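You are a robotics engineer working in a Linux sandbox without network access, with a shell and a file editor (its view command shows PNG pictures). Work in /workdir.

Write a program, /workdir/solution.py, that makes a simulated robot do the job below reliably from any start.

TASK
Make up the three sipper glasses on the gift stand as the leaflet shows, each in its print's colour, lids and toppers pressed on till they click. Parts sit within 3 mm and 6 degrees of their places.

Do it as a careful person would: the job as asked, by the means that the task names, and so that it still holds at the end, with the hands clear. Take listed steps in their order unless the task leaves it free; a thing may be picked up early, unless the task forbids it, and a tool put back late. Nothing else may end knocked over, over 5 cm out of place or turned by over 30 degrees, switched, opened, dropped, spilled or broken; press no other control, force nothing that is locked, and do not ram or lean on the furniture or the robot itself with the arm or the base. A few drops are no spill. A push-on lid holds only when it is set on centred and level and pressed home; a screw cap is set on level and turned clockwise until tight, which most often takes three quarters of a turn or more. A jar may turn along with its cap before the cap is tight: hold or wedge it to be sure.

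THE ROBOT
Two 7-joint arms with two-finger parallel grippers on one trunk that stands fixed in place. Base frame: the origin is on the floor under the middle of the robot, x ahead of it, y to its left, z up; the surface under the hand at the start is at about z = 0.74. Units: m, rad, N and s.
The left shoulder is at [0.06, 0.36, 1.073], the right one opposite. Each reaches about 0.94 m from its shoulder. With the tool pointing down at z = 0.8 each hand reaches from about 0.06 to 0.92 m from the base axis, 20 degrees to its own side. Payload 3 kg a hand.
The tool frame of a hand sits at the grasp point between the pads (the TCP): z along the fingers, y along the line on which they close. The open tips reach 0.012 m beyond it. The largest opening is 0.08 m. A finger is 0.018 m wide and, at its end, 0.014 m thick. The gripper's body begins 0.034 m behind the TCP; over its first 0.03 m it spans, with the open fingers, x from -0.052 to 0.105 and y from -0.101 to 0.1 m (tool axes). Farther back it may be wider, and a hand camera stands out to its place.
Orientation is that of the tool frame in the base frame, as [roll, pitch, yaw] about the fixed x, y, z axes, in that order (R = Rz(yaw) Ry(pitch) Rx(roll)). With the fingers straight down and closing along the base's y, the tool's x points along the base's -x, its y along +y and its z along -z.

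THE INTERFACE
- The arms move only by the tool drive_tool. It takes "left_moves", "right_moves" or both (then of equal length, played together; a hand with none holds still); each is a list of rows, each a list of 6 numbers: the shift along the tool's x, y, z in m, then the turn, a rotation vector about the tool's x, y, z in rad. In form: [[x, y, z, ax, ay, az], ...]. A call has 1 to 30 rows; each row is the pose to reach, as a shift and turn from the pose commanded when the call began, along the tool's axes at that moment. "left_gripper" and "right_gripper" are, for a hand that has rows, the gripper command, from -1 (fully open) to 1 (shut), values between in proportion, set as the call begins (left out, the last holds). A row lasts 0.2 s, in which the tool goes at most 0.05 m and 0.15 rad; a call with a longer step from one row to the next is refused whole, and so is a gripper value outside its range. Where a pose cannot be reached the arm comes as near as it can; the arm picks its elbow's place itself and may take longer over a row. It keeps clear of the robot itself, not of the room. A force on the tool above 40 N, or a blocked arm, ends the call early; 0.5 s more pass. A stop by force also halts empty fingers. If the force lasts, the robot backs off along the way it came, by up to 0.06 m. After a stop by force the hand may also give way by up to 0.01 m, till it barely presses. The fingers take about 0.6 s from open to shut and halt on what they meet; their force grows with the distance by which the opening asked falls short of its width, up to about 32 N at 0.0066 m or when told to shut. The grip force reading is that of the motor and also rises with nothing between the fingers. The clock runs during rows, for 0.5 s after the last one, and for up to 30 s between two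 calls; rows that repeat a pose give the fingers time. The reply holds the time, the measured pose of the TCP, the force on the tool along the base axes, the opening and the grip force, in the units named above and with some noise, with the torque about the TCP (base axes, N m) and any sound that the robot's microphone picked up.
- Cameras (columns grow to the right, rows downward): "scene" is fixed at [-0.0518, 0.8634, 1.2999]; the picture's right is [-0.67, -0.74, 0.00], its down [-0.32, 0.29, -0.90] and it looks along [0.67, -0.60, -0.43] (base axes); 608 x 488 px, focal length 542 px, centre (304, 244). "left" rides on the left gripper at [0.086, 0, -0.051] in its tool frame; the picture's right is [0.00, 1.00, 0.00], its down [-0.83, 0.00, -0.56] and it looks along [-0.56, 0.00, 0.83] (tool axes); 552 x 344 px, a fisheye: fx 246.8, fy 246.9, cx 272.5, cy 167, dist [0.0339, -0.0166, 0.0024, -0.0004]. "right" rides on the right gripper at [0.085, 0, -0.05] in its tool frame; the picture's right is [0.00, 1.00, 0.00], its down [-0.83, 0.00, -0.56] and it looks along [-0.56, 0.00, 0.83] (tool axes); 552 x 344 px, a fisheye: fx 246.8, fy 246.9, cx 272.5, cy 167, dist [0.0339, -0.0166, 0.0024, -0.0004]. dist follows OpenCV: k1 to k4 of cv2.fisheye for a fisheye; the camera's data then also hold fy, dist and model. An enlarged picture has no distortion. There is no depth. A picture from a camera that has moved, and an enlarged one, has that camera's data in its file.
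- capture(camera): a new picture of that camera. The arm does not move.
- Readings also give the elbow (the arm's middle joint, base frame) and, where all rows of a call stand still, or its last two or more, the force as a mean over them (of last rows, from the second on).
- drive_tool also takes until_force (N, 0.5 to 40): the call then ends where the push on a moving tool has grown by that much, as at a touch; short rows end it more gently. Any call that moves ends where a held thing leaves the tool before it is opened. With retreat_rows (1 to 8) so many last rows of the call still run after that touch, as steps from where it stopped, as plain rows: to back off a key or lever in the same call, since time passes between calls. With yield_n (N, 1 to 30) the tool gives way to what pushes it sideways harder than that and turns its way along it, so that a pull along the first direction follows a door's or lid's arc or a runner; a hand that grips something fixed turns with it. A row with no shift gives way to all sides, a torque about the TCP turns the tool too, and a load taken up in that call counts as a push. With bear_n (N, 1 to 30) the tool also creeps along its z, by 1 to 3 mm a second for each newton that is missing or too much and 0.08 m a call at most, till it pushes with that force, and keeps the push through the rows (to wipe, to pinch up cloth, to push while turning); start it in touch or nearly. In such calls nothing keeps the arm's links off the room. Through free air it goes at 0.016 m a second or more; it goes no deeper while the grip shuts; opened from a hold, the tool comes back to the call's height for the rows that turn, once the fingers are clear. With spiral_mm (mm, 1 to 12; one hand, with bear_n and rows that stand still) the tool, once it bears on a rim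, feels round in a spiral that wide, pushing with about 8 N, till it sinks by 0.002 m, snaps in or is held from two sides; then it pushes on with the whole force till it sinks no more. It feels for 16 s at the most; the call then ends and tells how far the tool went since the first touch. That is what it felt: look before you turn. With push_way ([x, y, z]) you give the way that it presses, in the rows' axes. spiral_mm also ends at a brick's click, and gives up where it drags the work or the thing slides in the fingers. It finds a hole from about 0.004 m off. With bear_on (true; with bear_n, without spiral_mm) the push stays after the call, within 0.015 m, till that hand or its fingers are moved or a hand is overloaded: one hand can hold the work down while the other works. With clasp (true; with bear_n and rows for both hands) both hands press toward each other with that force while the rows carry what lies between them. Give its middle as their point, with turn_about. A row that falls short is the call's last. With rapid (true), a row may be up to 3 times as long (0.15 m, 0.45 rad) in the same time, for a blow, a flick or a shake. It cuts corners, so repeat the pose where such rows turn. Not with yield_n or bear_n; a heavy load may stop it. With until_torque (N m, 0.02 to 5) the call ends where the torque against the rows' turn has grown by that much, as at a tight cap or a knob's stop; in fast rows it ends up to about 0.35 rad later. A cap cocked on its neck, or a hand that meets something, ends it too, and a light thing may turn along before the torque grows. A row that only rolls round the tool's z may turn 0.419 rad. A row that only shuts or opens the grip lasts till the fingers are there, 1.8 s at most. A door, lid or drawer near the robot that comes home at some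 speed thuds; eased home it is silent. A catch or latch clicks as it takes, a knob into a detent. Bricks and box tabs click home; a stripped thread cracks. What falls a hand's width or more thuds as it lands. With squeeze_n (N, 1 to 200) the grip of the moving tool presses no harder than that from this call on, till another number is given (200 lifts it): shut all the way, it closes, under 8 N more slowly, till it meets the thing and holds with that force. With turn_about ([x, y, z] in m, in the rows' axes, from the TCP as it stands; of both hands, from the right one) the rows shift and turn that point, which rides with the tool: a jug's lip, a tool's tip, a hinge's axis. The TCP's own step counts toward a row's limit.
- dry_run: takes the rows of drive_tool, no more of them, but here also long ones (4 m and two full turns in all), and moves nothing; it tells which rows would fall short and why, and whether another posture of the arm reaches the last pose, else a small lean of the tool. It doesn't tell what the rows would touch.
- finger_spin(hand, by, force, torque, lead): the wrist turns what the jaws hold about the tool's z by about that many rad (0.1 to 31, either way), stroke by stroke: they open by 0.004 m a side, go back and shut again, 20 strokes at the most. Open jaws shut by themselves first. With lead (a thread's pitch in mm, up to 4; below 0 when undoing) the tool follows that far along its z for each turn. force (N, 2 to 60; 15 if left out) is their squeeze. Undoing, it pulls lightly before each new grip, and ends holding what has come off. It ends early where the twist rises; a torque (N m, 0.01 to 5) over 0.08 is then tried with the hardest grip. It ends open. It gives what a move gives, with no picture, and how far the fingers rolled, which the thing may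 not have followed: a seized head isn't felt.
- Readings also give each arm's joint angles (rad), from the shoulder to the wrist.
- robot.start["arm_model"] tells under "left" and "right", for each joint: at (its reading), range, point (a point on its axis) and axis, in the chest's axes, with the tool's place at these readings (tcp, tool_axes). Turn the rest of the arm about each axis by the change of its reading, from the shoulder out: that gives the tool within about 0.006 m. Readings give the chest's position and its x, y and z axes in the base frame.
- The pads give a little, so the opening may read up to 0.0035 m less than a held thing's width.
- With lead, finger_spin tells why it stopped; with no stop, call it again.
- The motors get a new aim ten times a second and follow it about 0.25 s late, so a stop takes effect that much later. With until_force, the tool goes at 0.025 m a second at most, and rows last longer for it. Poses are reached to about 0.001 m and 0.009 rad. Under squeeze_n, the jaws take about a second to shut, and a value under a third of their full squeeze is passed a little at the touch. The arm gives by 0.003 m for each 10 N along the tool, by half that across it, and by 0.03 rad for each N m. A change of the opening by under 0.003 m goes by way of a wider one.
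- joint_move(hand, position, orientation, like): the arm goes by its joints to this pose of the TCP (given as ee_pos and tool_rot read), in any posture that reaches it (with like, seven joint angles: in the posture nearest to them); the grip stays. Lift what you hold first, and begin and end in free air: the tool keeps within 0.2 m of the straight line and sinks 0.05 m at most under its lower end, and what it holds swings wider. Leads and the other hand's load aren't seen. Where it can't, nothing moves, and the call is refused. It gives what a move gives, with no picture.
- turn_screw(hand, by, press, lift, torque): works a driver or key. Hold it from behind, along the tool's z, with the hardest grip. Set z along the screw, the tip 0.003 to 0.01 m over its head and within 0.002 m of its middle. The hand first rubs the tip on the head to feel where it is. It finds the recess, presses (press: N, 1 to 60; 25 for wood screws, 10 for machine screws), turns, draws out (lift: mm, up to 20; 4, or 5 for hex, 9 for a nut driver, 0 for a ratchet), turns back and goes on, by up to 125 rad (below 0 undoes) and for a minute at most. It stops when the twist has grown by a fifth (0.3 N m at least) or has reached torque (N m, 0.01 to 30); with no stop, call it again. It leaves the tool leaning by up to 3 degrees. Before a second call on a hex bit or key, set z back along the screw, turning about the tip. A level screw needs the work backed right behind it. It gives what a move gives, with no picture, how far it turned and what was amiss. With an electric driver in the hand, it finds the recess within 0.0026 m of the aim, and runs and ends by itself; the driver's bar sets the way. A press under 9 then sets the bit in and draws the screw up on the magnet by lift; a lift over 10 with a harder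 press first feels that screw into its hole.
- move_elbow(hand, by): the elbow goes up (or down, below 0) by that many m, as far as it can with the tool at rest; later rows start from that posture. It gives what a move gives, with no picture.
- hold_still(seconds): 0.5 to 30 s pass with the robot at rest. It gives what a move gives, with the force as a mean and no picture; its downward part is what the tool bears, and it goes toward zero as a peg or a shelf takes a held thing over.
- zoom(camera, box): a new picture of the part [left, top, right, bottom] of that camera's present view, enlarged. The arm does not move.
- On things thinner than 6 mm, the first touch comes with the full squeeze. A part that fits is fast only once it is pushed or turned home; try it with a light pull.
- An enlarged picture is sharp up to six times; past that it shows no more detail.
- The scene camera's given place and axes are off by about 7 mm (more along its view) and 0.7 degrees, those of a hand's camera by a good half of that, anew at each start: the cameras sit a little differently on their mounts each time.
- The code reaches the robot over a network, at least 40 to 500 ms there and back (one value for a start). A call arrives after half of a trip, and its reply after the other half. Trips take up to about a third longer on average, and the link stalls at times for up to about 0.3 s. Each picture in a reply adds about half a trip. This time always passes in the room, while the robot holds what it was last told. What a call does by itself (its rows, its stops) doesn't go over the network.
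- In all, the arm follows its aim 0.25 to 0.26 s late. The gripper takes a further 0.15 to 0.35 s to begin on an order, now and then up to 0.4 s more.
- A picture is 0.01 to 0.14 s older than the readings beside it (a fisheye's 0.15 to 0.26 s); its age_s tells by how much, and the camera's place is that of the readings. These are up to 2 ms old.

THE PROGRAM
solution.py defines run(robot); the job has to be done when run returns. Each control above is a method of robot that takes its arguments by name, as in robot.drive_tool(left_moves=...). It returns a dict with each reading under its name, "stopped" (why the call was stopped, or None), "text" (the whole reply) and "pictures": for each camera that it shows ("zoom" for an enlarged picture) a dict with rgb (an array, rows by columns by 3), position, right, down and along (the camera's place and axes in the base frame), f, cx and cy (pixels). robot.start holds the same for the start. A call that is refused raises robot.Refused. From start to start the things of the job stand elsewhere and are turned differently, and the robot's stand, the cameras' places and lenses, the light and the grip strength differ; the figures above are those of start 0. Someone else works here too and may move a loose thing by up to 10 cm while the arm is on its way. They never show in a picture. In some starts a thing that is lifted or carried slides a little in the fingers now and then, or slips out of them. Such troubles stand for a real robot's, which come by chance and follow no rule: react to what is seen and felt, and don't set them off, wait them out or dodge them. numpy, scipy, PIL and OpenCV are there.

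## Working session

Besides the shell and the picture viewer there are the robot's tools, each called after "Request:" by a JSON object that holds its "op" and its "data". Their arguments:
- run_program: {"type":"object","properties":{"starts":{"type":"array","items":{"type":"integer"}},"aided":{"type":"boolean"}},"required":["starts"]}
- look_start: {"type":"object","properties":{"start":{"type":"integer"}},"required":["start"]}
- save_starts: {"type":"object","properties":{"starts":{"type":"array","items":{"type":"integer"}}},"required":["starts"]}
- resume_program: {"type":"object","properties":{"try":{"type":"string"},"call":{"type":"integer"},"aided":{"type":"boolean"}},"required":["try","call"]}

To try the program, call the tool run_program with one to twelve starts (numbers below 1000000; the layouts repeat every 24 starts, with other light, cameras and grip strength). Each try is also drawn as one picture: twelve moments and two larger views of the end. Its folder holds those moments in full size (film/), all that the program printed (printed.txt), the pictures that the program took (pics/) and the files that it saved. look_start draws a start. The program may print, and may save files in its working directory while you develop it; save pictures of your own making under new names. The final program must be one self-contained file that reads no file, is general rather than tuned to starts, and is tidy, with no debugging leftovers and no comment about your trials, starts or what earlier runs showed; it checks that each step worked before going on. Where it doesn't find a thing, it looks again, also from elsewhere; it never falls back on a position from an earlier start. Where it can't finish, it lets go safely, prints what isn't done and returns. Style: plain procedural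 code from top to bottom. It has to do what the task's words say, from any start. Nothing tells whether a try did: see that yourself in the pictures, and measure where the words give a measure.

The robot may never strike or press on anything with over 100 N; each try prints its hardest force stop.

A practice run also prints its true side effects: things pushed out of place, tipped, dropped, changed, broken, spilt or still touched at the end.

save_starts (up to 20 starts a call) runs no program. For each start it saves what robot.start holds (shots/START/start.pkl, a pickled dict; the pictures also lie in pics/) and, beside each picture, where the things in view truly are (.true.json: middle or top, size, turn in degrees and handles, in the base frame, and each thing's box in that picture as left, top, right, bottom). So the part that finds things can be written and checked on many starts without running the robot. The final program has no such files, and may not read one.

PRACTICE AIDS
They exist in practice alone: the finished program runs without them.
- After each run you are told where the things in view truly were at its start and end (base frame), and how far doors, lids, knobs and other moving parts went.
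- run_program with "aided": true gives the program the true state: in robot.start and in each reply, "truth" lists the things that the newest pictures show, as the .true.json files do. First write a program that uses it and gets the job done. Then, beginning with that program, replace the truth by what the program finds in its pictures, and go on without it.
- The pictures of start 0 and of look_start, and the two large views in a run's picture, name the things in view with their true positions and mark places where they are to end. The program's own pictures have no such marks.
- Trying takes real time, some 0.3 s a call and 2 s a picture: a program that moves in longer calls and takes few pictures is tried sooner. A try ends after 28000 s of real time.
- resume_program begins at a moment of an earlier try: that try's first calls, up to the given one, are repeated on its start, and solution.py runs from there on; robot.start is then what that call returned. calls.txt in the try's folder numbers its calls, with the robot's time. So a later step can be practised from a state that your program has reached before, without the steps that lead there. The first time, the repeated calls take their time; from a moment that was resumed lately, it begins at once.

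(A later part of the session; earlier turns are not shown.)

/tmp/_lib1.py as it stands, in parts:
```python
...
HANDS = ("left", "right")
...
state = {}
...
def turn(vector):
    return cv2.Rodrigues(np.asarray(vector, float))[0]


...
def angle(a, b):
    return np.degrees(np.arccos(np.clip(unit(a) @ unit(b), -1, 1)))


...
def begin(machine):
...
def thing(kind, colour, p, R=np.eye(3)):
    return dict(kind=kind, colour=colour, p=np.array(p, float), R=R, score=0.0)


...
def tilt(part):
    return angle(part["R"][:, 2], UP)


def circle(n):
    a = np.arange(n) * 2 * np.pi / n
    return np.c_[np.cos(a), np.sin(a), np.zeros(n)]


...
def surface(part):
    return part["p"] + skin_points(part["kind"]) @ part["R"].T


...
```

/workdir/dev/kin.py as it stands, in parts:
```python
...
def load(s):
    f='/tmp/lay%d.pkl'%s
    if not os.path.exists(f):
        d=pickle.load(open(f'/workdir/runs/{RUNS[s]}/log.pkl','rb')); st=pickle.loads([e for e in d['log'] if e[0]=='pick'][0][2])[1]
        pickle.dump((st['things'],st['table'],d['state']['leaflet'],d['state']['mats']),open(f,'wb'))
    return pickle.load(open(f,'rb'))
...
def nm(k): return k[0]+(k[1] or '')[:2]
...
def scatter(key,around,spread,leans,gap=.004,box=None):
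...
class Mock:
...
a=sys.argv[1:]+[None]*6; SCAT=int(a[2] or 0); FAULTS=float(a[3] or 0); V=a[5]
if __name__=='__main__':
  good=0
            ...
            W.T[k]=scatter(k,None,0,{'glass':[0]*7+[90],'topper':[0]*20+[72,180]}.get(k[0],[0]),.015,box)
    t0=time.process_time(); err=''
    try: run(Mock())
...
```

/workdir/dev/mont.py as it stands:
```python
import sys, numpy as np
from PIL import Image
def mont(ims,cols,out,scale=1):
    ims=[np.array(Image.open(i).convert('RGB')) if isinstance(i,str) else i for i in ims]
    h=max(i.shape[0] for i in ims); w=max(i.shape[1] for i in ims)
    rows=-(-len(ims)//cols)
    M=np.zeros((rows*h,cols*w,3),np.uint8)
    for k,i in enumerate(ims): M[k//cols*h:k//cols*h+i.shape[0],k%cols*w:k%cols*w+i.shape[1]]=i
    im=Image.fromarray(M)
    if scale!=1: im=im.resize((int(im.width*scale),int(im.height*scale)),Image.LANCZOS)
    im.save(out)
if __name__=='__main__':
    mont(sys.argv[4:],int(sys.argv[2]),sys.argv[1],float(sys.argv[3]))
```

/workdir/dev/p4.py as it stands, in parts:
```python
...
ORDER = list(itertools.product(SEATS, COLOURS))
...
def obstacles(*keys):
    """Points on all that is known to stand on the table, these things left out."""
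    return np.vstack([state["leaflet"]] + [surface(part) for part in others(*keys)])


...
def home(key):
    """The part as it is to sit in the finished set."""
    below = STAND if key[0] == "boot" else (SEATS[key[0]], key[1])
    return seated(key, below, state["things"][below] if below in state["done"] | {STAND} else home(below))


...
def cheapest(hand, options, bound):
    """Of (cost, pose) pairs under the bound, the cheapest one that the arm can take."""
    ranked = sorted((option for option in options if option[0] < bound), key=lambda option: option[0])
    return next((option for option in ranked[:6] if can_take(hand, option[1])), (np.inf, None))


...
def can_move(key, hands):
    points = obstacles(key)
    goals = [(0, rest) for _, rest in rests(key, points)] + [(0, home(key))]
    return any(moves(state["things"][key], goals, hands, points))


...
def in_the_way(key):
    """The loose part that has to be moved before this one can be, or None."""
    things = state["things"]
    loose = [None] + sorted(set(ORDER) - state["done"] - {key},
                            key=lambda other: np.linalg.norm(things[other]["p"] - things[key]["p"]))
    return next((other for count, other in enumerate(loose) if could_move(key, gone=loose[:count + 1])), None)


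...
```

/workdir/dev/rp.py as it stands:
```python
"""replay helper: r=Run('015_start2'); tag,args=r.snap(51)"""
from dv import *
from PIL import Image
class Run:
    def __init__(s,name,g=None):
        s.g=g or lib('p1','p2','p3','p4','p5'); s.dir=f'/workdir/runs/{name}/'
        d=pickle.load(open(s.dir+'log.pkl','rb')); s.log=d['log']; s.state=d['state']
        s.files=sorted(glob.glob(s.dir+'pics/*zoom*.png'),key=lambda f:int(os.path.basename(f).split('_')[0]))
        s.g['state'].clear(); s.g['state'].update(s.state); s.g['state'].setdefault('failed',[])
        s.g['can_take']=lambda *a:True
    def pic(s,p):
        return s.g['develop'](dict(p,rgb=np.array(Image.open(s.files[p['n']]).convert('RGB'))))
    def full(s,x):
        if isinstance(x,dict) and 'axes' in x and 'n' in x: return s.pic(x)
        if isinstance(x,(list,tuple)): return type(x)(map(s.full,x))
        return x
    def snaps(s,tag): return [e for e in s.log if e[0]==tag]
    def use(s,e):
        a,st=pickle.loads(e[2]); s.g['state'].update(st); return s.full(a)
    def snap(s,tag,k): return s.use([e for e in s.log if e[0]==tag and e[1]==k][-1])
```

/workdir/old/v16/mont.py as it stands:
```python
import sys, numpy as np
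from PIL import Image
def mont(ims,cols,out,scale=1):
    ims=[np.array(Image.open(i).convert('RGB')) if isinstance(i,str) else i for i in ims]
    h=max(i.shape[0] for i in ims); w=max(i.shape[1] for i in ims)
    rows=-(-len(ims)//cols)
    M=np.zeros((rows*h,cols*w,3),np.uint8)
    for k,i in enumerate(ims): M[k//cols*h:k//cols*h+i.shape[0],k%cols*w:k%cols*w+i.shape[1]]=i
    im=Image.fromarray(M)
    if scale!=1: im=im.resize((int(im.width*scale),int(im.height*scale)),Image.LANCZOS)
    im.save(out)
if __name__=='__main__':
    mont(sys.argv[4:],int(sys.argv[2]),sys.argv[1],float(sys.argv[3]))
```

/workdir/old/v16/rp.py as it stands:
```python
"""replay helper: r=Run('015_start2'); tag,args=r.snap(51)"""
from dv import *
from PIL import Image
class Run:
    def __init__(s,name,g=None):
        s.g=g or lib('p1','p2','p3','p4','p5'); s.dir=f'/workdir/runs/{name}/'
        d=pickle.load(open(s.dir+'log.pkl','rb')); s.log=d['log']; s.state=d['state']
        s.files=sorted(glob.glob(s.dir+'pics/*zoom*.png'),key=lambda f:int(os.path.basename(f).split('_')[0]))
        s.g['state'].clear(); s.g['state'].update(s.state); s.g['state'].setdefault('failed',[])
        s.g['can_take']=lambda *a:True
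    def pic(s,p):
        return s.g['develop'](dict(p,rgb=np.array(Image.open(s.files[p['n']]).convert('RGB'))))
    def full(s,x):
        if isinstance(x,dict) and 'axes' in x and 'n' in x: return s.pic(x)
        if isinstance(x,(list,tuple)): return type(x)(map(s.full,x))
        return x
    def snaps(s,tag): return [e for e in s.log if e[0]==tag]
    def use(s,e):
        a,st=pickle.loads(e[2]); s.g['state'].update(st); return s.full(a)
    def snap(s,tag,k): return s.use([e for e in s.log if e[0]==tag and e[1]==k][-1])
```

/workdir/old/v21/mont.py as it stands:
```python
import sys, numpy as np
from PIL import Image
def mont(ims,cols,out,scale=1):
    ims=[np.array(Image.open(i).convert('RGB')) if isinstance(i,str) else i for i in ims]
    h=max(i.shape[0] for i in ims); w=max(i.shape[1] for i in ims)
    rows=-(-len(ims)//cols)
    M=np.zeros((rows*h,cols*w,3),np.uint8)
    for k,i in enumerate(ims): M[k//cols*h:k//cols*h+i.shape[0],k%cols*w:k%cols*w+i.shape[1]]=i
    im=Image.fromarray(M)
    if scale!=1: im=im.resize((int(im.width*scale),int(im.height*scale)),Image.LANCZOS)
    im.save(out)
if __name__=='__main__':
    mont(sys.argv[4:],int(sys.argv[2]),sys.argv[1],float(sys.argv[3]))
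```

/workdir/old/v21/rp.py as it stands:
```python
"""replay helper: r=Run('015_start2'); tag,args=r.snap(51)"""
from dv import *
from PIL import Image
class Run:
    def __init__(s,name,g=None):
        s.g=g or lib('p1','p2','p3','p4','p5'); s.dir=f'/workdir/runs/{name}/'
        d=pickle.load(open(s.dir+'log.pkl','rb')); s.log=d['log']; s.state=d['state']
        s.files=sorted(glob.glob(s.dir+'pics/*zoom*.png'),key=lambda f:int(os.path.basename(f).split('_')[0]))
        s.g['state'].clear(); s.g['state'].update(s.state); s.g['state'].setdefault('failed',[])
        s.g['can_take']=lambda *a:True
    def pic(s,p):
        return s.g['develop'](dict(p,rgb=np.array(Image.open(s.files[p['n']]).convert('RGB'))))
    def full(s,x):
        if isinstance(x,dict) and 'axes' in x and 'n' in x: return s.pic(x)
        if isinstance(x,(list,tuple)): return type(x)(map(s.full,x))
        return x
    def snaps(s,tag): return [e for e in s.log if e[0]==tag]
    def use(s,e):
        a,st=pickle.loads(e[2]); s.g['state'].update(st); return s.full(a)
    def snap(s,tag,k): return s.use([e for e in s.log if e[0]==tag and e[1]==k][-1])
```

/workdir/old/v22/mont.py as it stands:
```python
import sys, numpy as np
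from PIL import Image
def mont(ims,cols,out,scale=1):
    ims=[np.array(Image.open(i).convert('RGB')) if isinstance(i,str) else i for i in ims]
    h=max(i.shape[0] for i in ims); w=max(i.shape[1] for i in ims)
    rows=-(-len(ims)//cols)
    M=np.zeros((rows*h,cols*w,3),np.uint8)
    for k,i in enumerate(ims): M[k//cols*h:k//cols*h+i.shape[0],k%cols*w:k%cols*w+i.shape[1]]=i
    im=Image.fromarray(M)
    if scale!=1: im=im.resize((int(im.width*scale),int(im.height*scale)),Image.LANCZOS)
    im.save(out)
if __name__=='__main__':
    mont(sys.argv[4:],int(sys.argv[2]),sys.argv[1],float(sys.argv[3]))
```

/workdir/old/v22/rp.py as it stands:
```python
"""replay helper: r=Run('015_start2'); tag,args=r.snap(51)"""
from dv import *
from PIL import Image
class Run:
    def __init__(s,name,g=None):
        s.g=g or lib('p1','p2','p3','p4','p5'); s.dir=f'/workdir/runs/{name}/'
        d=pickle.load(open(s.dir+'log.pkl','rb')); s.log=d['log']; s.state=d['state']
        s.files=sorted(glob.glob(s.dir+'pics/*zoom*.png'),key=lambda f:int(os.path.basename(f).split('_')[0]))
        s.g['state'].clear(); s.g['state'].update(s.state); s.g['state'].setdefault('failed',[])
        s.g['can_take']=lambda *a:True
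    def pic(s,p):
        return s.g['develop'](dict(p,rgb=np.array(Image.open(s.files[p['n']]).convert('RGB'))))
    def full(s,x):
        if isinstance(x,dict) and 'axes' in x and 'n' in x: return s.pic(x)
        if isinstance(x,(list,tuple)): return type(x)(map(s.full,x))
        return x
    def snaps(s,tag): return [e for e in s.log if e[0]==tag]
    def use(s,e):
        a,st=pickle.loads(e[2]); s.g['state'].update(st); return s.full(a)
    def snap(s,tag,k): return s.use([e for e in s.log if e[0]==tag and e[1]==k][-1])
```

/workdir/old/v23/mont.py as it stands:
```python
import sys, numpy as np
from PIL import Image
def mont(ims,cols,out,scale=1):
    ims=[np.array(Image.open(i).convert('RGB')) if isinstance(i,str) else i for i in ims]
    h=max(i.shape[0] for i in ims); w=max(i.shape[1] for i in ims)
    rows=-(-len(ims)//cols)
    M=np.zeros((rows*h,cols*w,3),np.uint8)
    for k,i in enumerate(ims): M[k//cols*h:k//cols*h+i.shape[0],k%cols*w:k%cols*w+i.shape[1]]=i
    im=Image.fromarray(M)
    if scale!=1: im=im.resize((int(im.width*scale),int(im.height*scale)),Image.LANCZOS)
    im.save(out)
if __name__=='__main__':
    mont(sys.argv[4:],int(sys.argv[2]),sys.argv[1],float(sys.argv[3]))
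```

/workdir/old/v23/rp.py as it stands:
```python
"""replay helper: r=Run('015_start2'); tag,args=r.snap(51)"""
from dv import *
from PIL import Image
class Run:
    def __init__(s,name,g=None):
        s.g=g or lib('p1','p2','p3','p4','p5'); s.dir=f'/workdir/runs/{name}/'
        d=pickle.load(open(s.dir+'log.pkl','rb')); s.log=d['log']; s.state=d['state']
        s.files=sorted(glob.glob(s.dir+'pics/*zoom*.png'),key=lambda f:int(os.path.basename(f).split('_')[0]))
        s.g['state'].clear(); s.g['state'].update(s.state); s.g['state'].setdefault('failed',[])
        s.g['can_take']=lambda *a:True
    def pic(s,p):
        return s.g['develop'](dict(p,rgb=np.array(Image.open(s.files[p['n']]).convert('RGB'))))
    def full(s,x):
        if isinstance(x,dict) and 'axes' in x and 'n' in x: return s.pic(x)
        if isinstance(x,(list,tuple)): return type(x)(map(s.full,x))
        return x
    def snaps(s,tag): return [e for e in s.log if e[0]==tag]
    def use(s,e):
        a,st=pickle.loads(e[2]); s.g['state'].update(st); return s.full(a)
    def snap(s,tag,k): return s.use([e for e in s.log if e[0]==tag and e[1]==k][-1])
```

View /tmp/m.jpg

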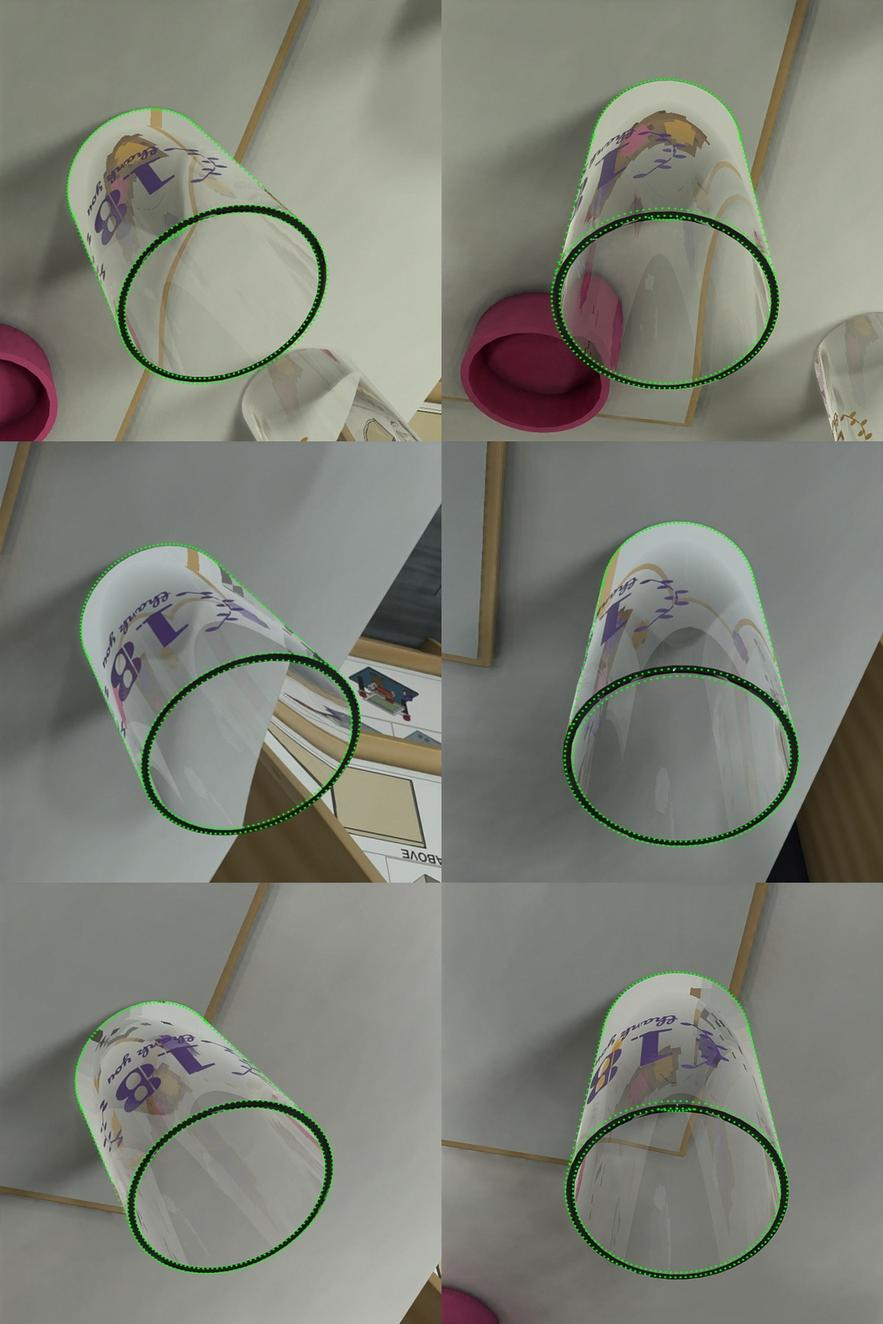

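```bash
cd /workdir; cat > /tmp/d.py <<'E'
from rp import *
n=0; margins=[]
for d in sorted(glob.glob('runs/02[1-4]*/log.pkl')+glob.glob('runs/019*/log.pkl'))[int(sys.argv[1])::2]:
    name=d.split('/')[1]
    r=Run(name)
    if not r.files: continue
    g=r.g; globals().update({a:b for a,b in g.items() if a not in('state',)}); state=g['state']
    for e in r.snaps('examine'):
        (pics,part,known,res),st=pickle.loads(e[2])
        if part['kind']!='glass' or res is None: continue
        pics,part,known,res=r.use(e)
        pics=[p for p in pics if p['pose'][0][2]<1.2]
        g['look_at']=lambda *a:pics; g['park']=lambda *a:0; g['near_views']=g['end_views']=lambda *a:[]
        new=g['examine']('left',part,np.eye(3),known)[0]; n+=1
        if new is None or angle(new['R'][:,2],res['R'][:,2])>5: print(name,e[1],'was',int(tilt(res)),round(res['score'],2),'now',new and (int(tilt(new)),int(angle(new['R'][:,2],res['R'][:,2])),round(new['score'],2)),flush=True)
print(n)
E
(timeout 570 ./py /tmp/d.py 0 & timeout 570 ./py /tmp/d.py 1 & wait)
```

```text
024_start38 24 was 89 0.53 now (90, 179, np.float64(0.62))
100
100
```

```bash
cd /workdir; cat > dev/evd2.py <<'E'
"""no-plan share after drops: ./py dev/evd2.py SEED0 N [kinds]"""
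import sys; A=sys.argv[1:]; sys.argv=['x']
import kin; from kin import *
LEANS={'straw':[90],'glass':[0,0,90,90,90],'topper':[0,0,180,72,72,162,18],'lid':[0,0,180,180,90],'boot':[0,0,0,180,90]}
def case(seed,kinds=None):
    rng=kin.rng=np.random.default_rng(seed); lay=seed%24
    class W: pass
    kin.W=W; T,table,leaf,mats=load(lay); W.T={k:thing(v['kind'],v['colour'],v['p'],v['R']) for k,v in T.items()}
    m=Mock(); begin(m); g['can_take']=lambda *a:True
    state.update(table=table,leaflet=leaf,mats=mats,things=W.T,done=set(),failed=[],detours=0)
    keys=[k for k in ORDER if not kinds or k[0][0] in kinds]; key=keys[rng.integers(len(keys))]
    for k in ORDER[:ORDER.index(key)]: W.T[k]=home(k); state['done'].add(k)
    s=rng.uniform(.15,1); W.T[key]=scatter(key,W.T[key]['p']*(1-s)+home(key)['p']*s,.035,LEANS[key[0]],.002)
    return key
def draw(key):
    im=np.full((300,300,3),255,np.uint8); c=state['things'][key]['p']
    def px(P): return np.int32(np.c_[150-(P[:,1]-c[1])*600,150-(P[:,0]-c[0])*600])
    P=obstacles(key); P=P[np.argsort(P[:,2])]
    for (u,v),z in zip(px(P),P[:,2]): cv2.circle(im,(int(u),int(v)),1,(int(np.clip(220-(z-.74)*1500,0,255)),)*3,-1)
    for u,v in px(surface(state['things'][key])): cv2.circle(im,(int(u),int(v)),1,(0,0,255),-1)
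    n,f,r,l=state['table']; cv2.polylines(im,[px(np.array([[n,r],[n,l],[f,l],[f,r]]))],True,(255,0,0))
    cv2.rectangle(im,(0,0),(299,299),(0,0,0)); return im
if __name__=='__main__':
    cnt={}
    for seed in range(int(A[0]),int(A[0])+int(A[1])):
        key=case(seed,A[2] if A[2:] else None); t=state['things'][key]; c=cnt.setdefault(key[0],[0,0]); c[1]+=1
        if not can_move(key,HANDS) and not in_the_way(key):
            c[0]+=1; im=draw(key); cv2.putText(im,'%d %s t%d %s'%(seed,nm(key),tilt(t),t['p'][:2].round(2)),(3,14),0,.45,(0,120,0),1); cv2.imwrite('/tmp/np_%04d.png'%seed,im)
    print(cnt)
E
rm -f /tmp/np_*; (timeout 570 ./py dev/evd2.py 0 300 & timeout 570 ./py dev/evd2.py 300 300 & wait); ls /tmp/np_* | wc -l; python3 dev/mont.py /tmp/m.jpg 6 1.0 $(ls /tmp/np_* | head -30)
```

```text
{'boot': [0, 59], 'glass': [0, 80], 'topper': [14, 52], 'lid': [2, 47], 'straw': [4, 62]}
{'topper': [11, 62], 'lid': [1, 69], 'straw': [11, 63], 'boot': [0, 58], 'glass': [0, 48]}
43
```

View /tmp/m.jpg

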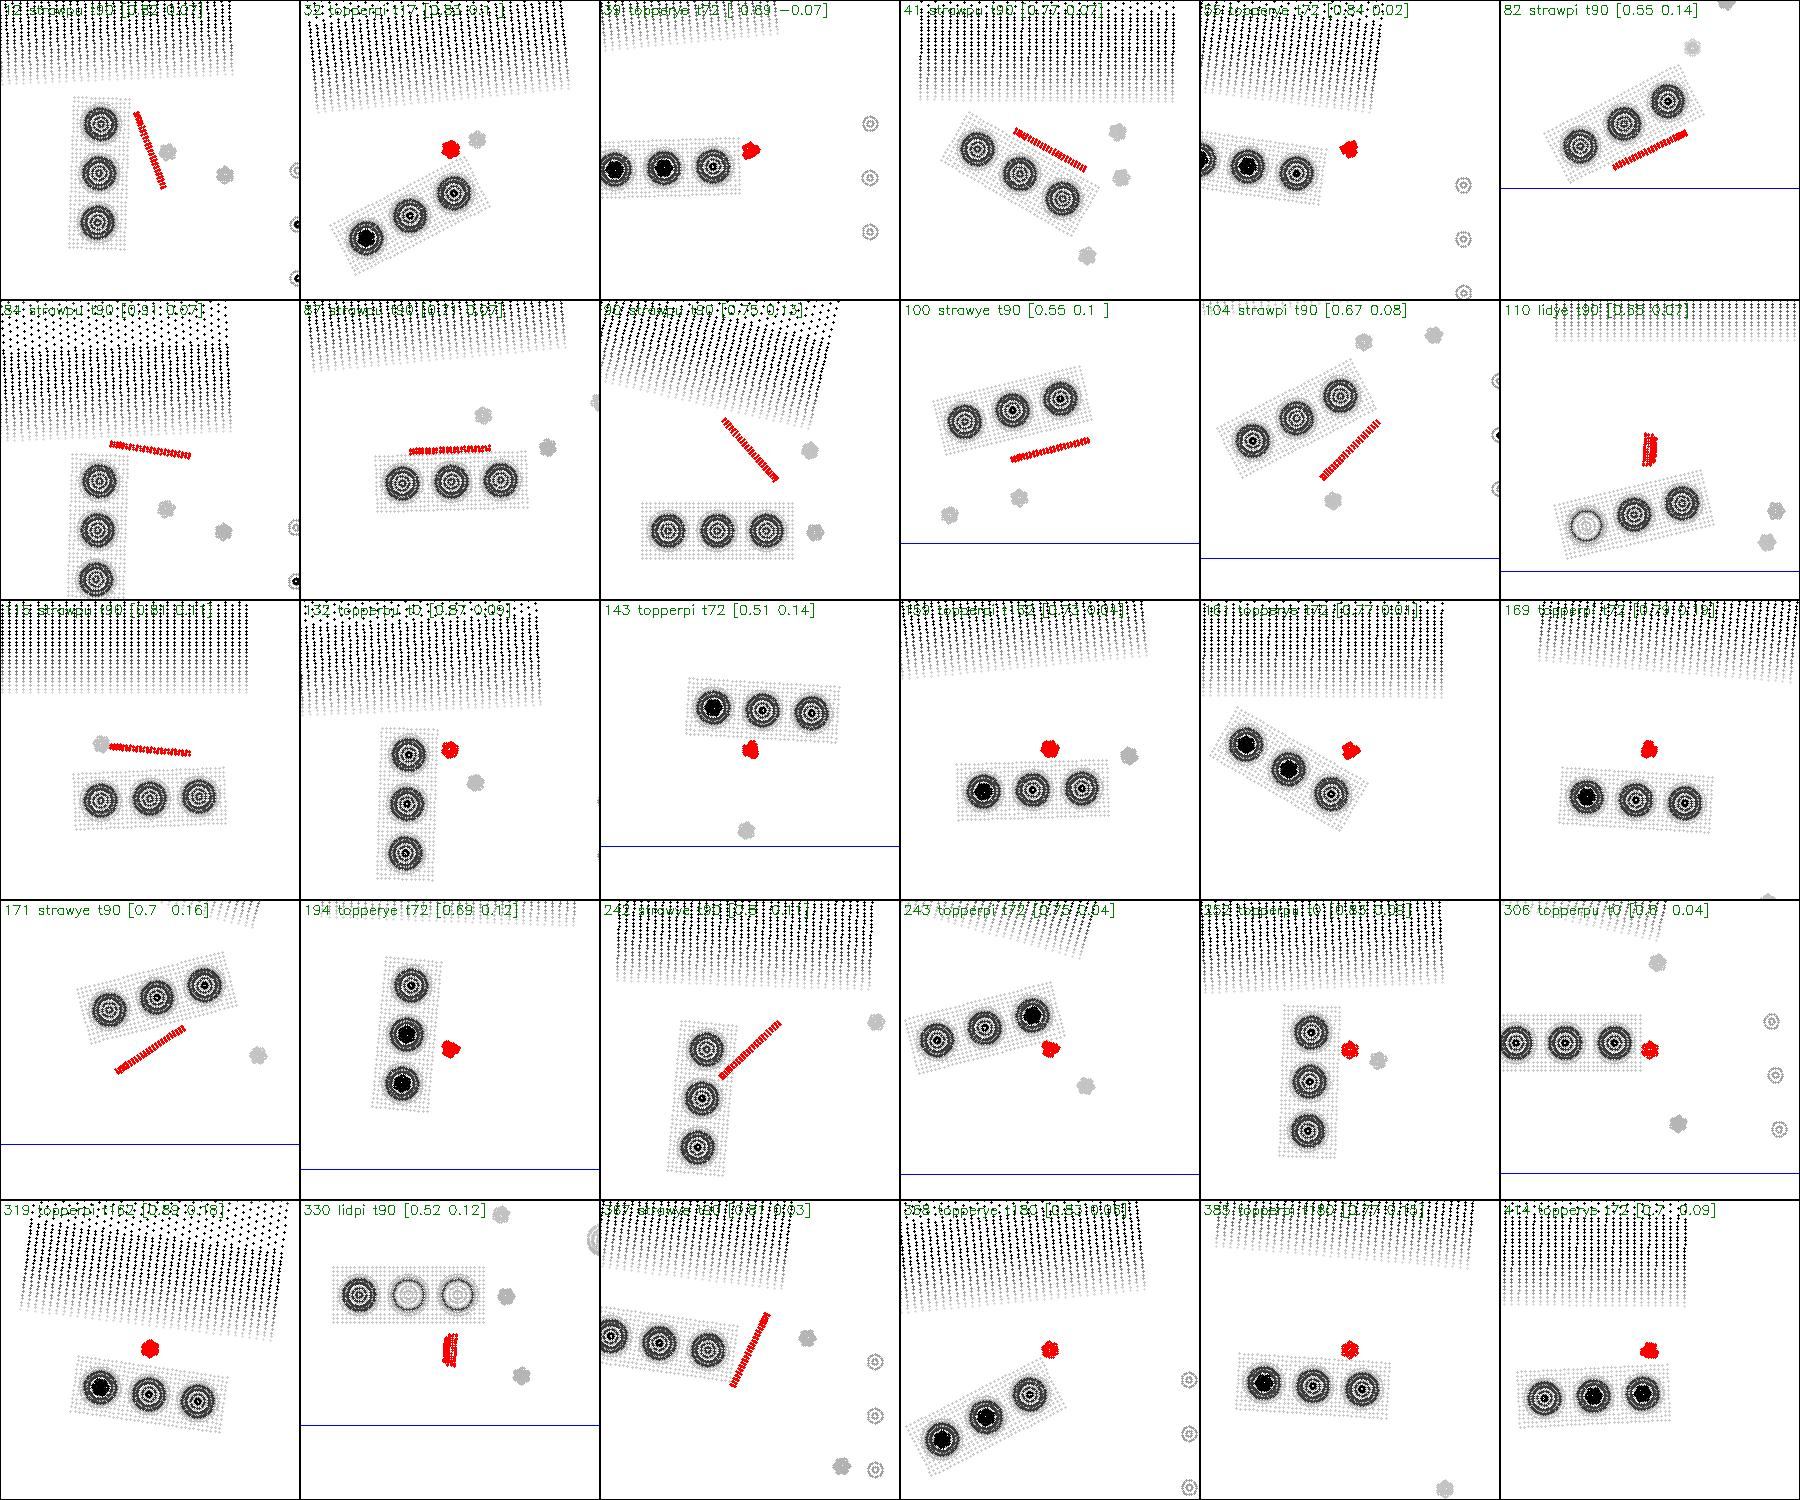

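```bash
cd /workdir; (timeout 570 ./py dev/kin.py 0 24 0 0 | grep -E "FAIL|!|good" | cut -c1-300 & (for s in 253 268 223; do timeout 170 ./py dev/kin.py $s 1 1 1.5 $((s%20)); done; 
cat > /tmp/d.py <<'E'
import sys; sys.argv=['x']
src=open('/workdir/dev/kin.py').read().replace("if __name__=='__main__':","a[:2]=14,1\nif 1:").replace("    t0=time.process_time(); err=''","    W.T['glass','pink']=thing('glass','pink',[.673,.017,.783],turn([np.pi,0,0]))\n    t0=time.process_time(); err=''")
exec(src)
E
./py /tmp/d.py) | cut -c1-400 & wait)
```

```text
good 1 of 1
good 1 of 1
FAIL 223 L3 30s sv10 strawpu* t0 NONE[ 0.84 -0.23]|lidpi t0 NONE[ 0.89 -0.26]|strawpu* t0 NONE[ 0.84 -0.23]|lidpi t0 NONE[ 0.89 -0.26]|lidpi t0 NONE[ 0.89 -0.26]|strawpu* t0 NONE[ 0.84 -0.23]|lidpi t0 NONE[ 0.89 -0.26]|strawpu* t0 NONE[ 0.84 -0.23]|lidpi t0 NONE[ 0.89 -0.26]  
good 0 of 1
ok   14 L14 15s sv1 glasspi t180 l-104/-49>-15/40 R90|glasspi t89 l-194/31>-113/-59  
good 1 of 1
good 24 of 24
```

```bash
cd /workdir; ./mk dbg; python3 dev/lint.py; mkdir -p old/v25; cp dev/p?.py old/v25/; df -h . | tail -1
```

```text
1900 solution.py
unused {'run'}
unused local park {None}
unused local find_stand {'row'}
long [] lines 1742
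/dev/vda        252G  3.8G   78G   5% /
```

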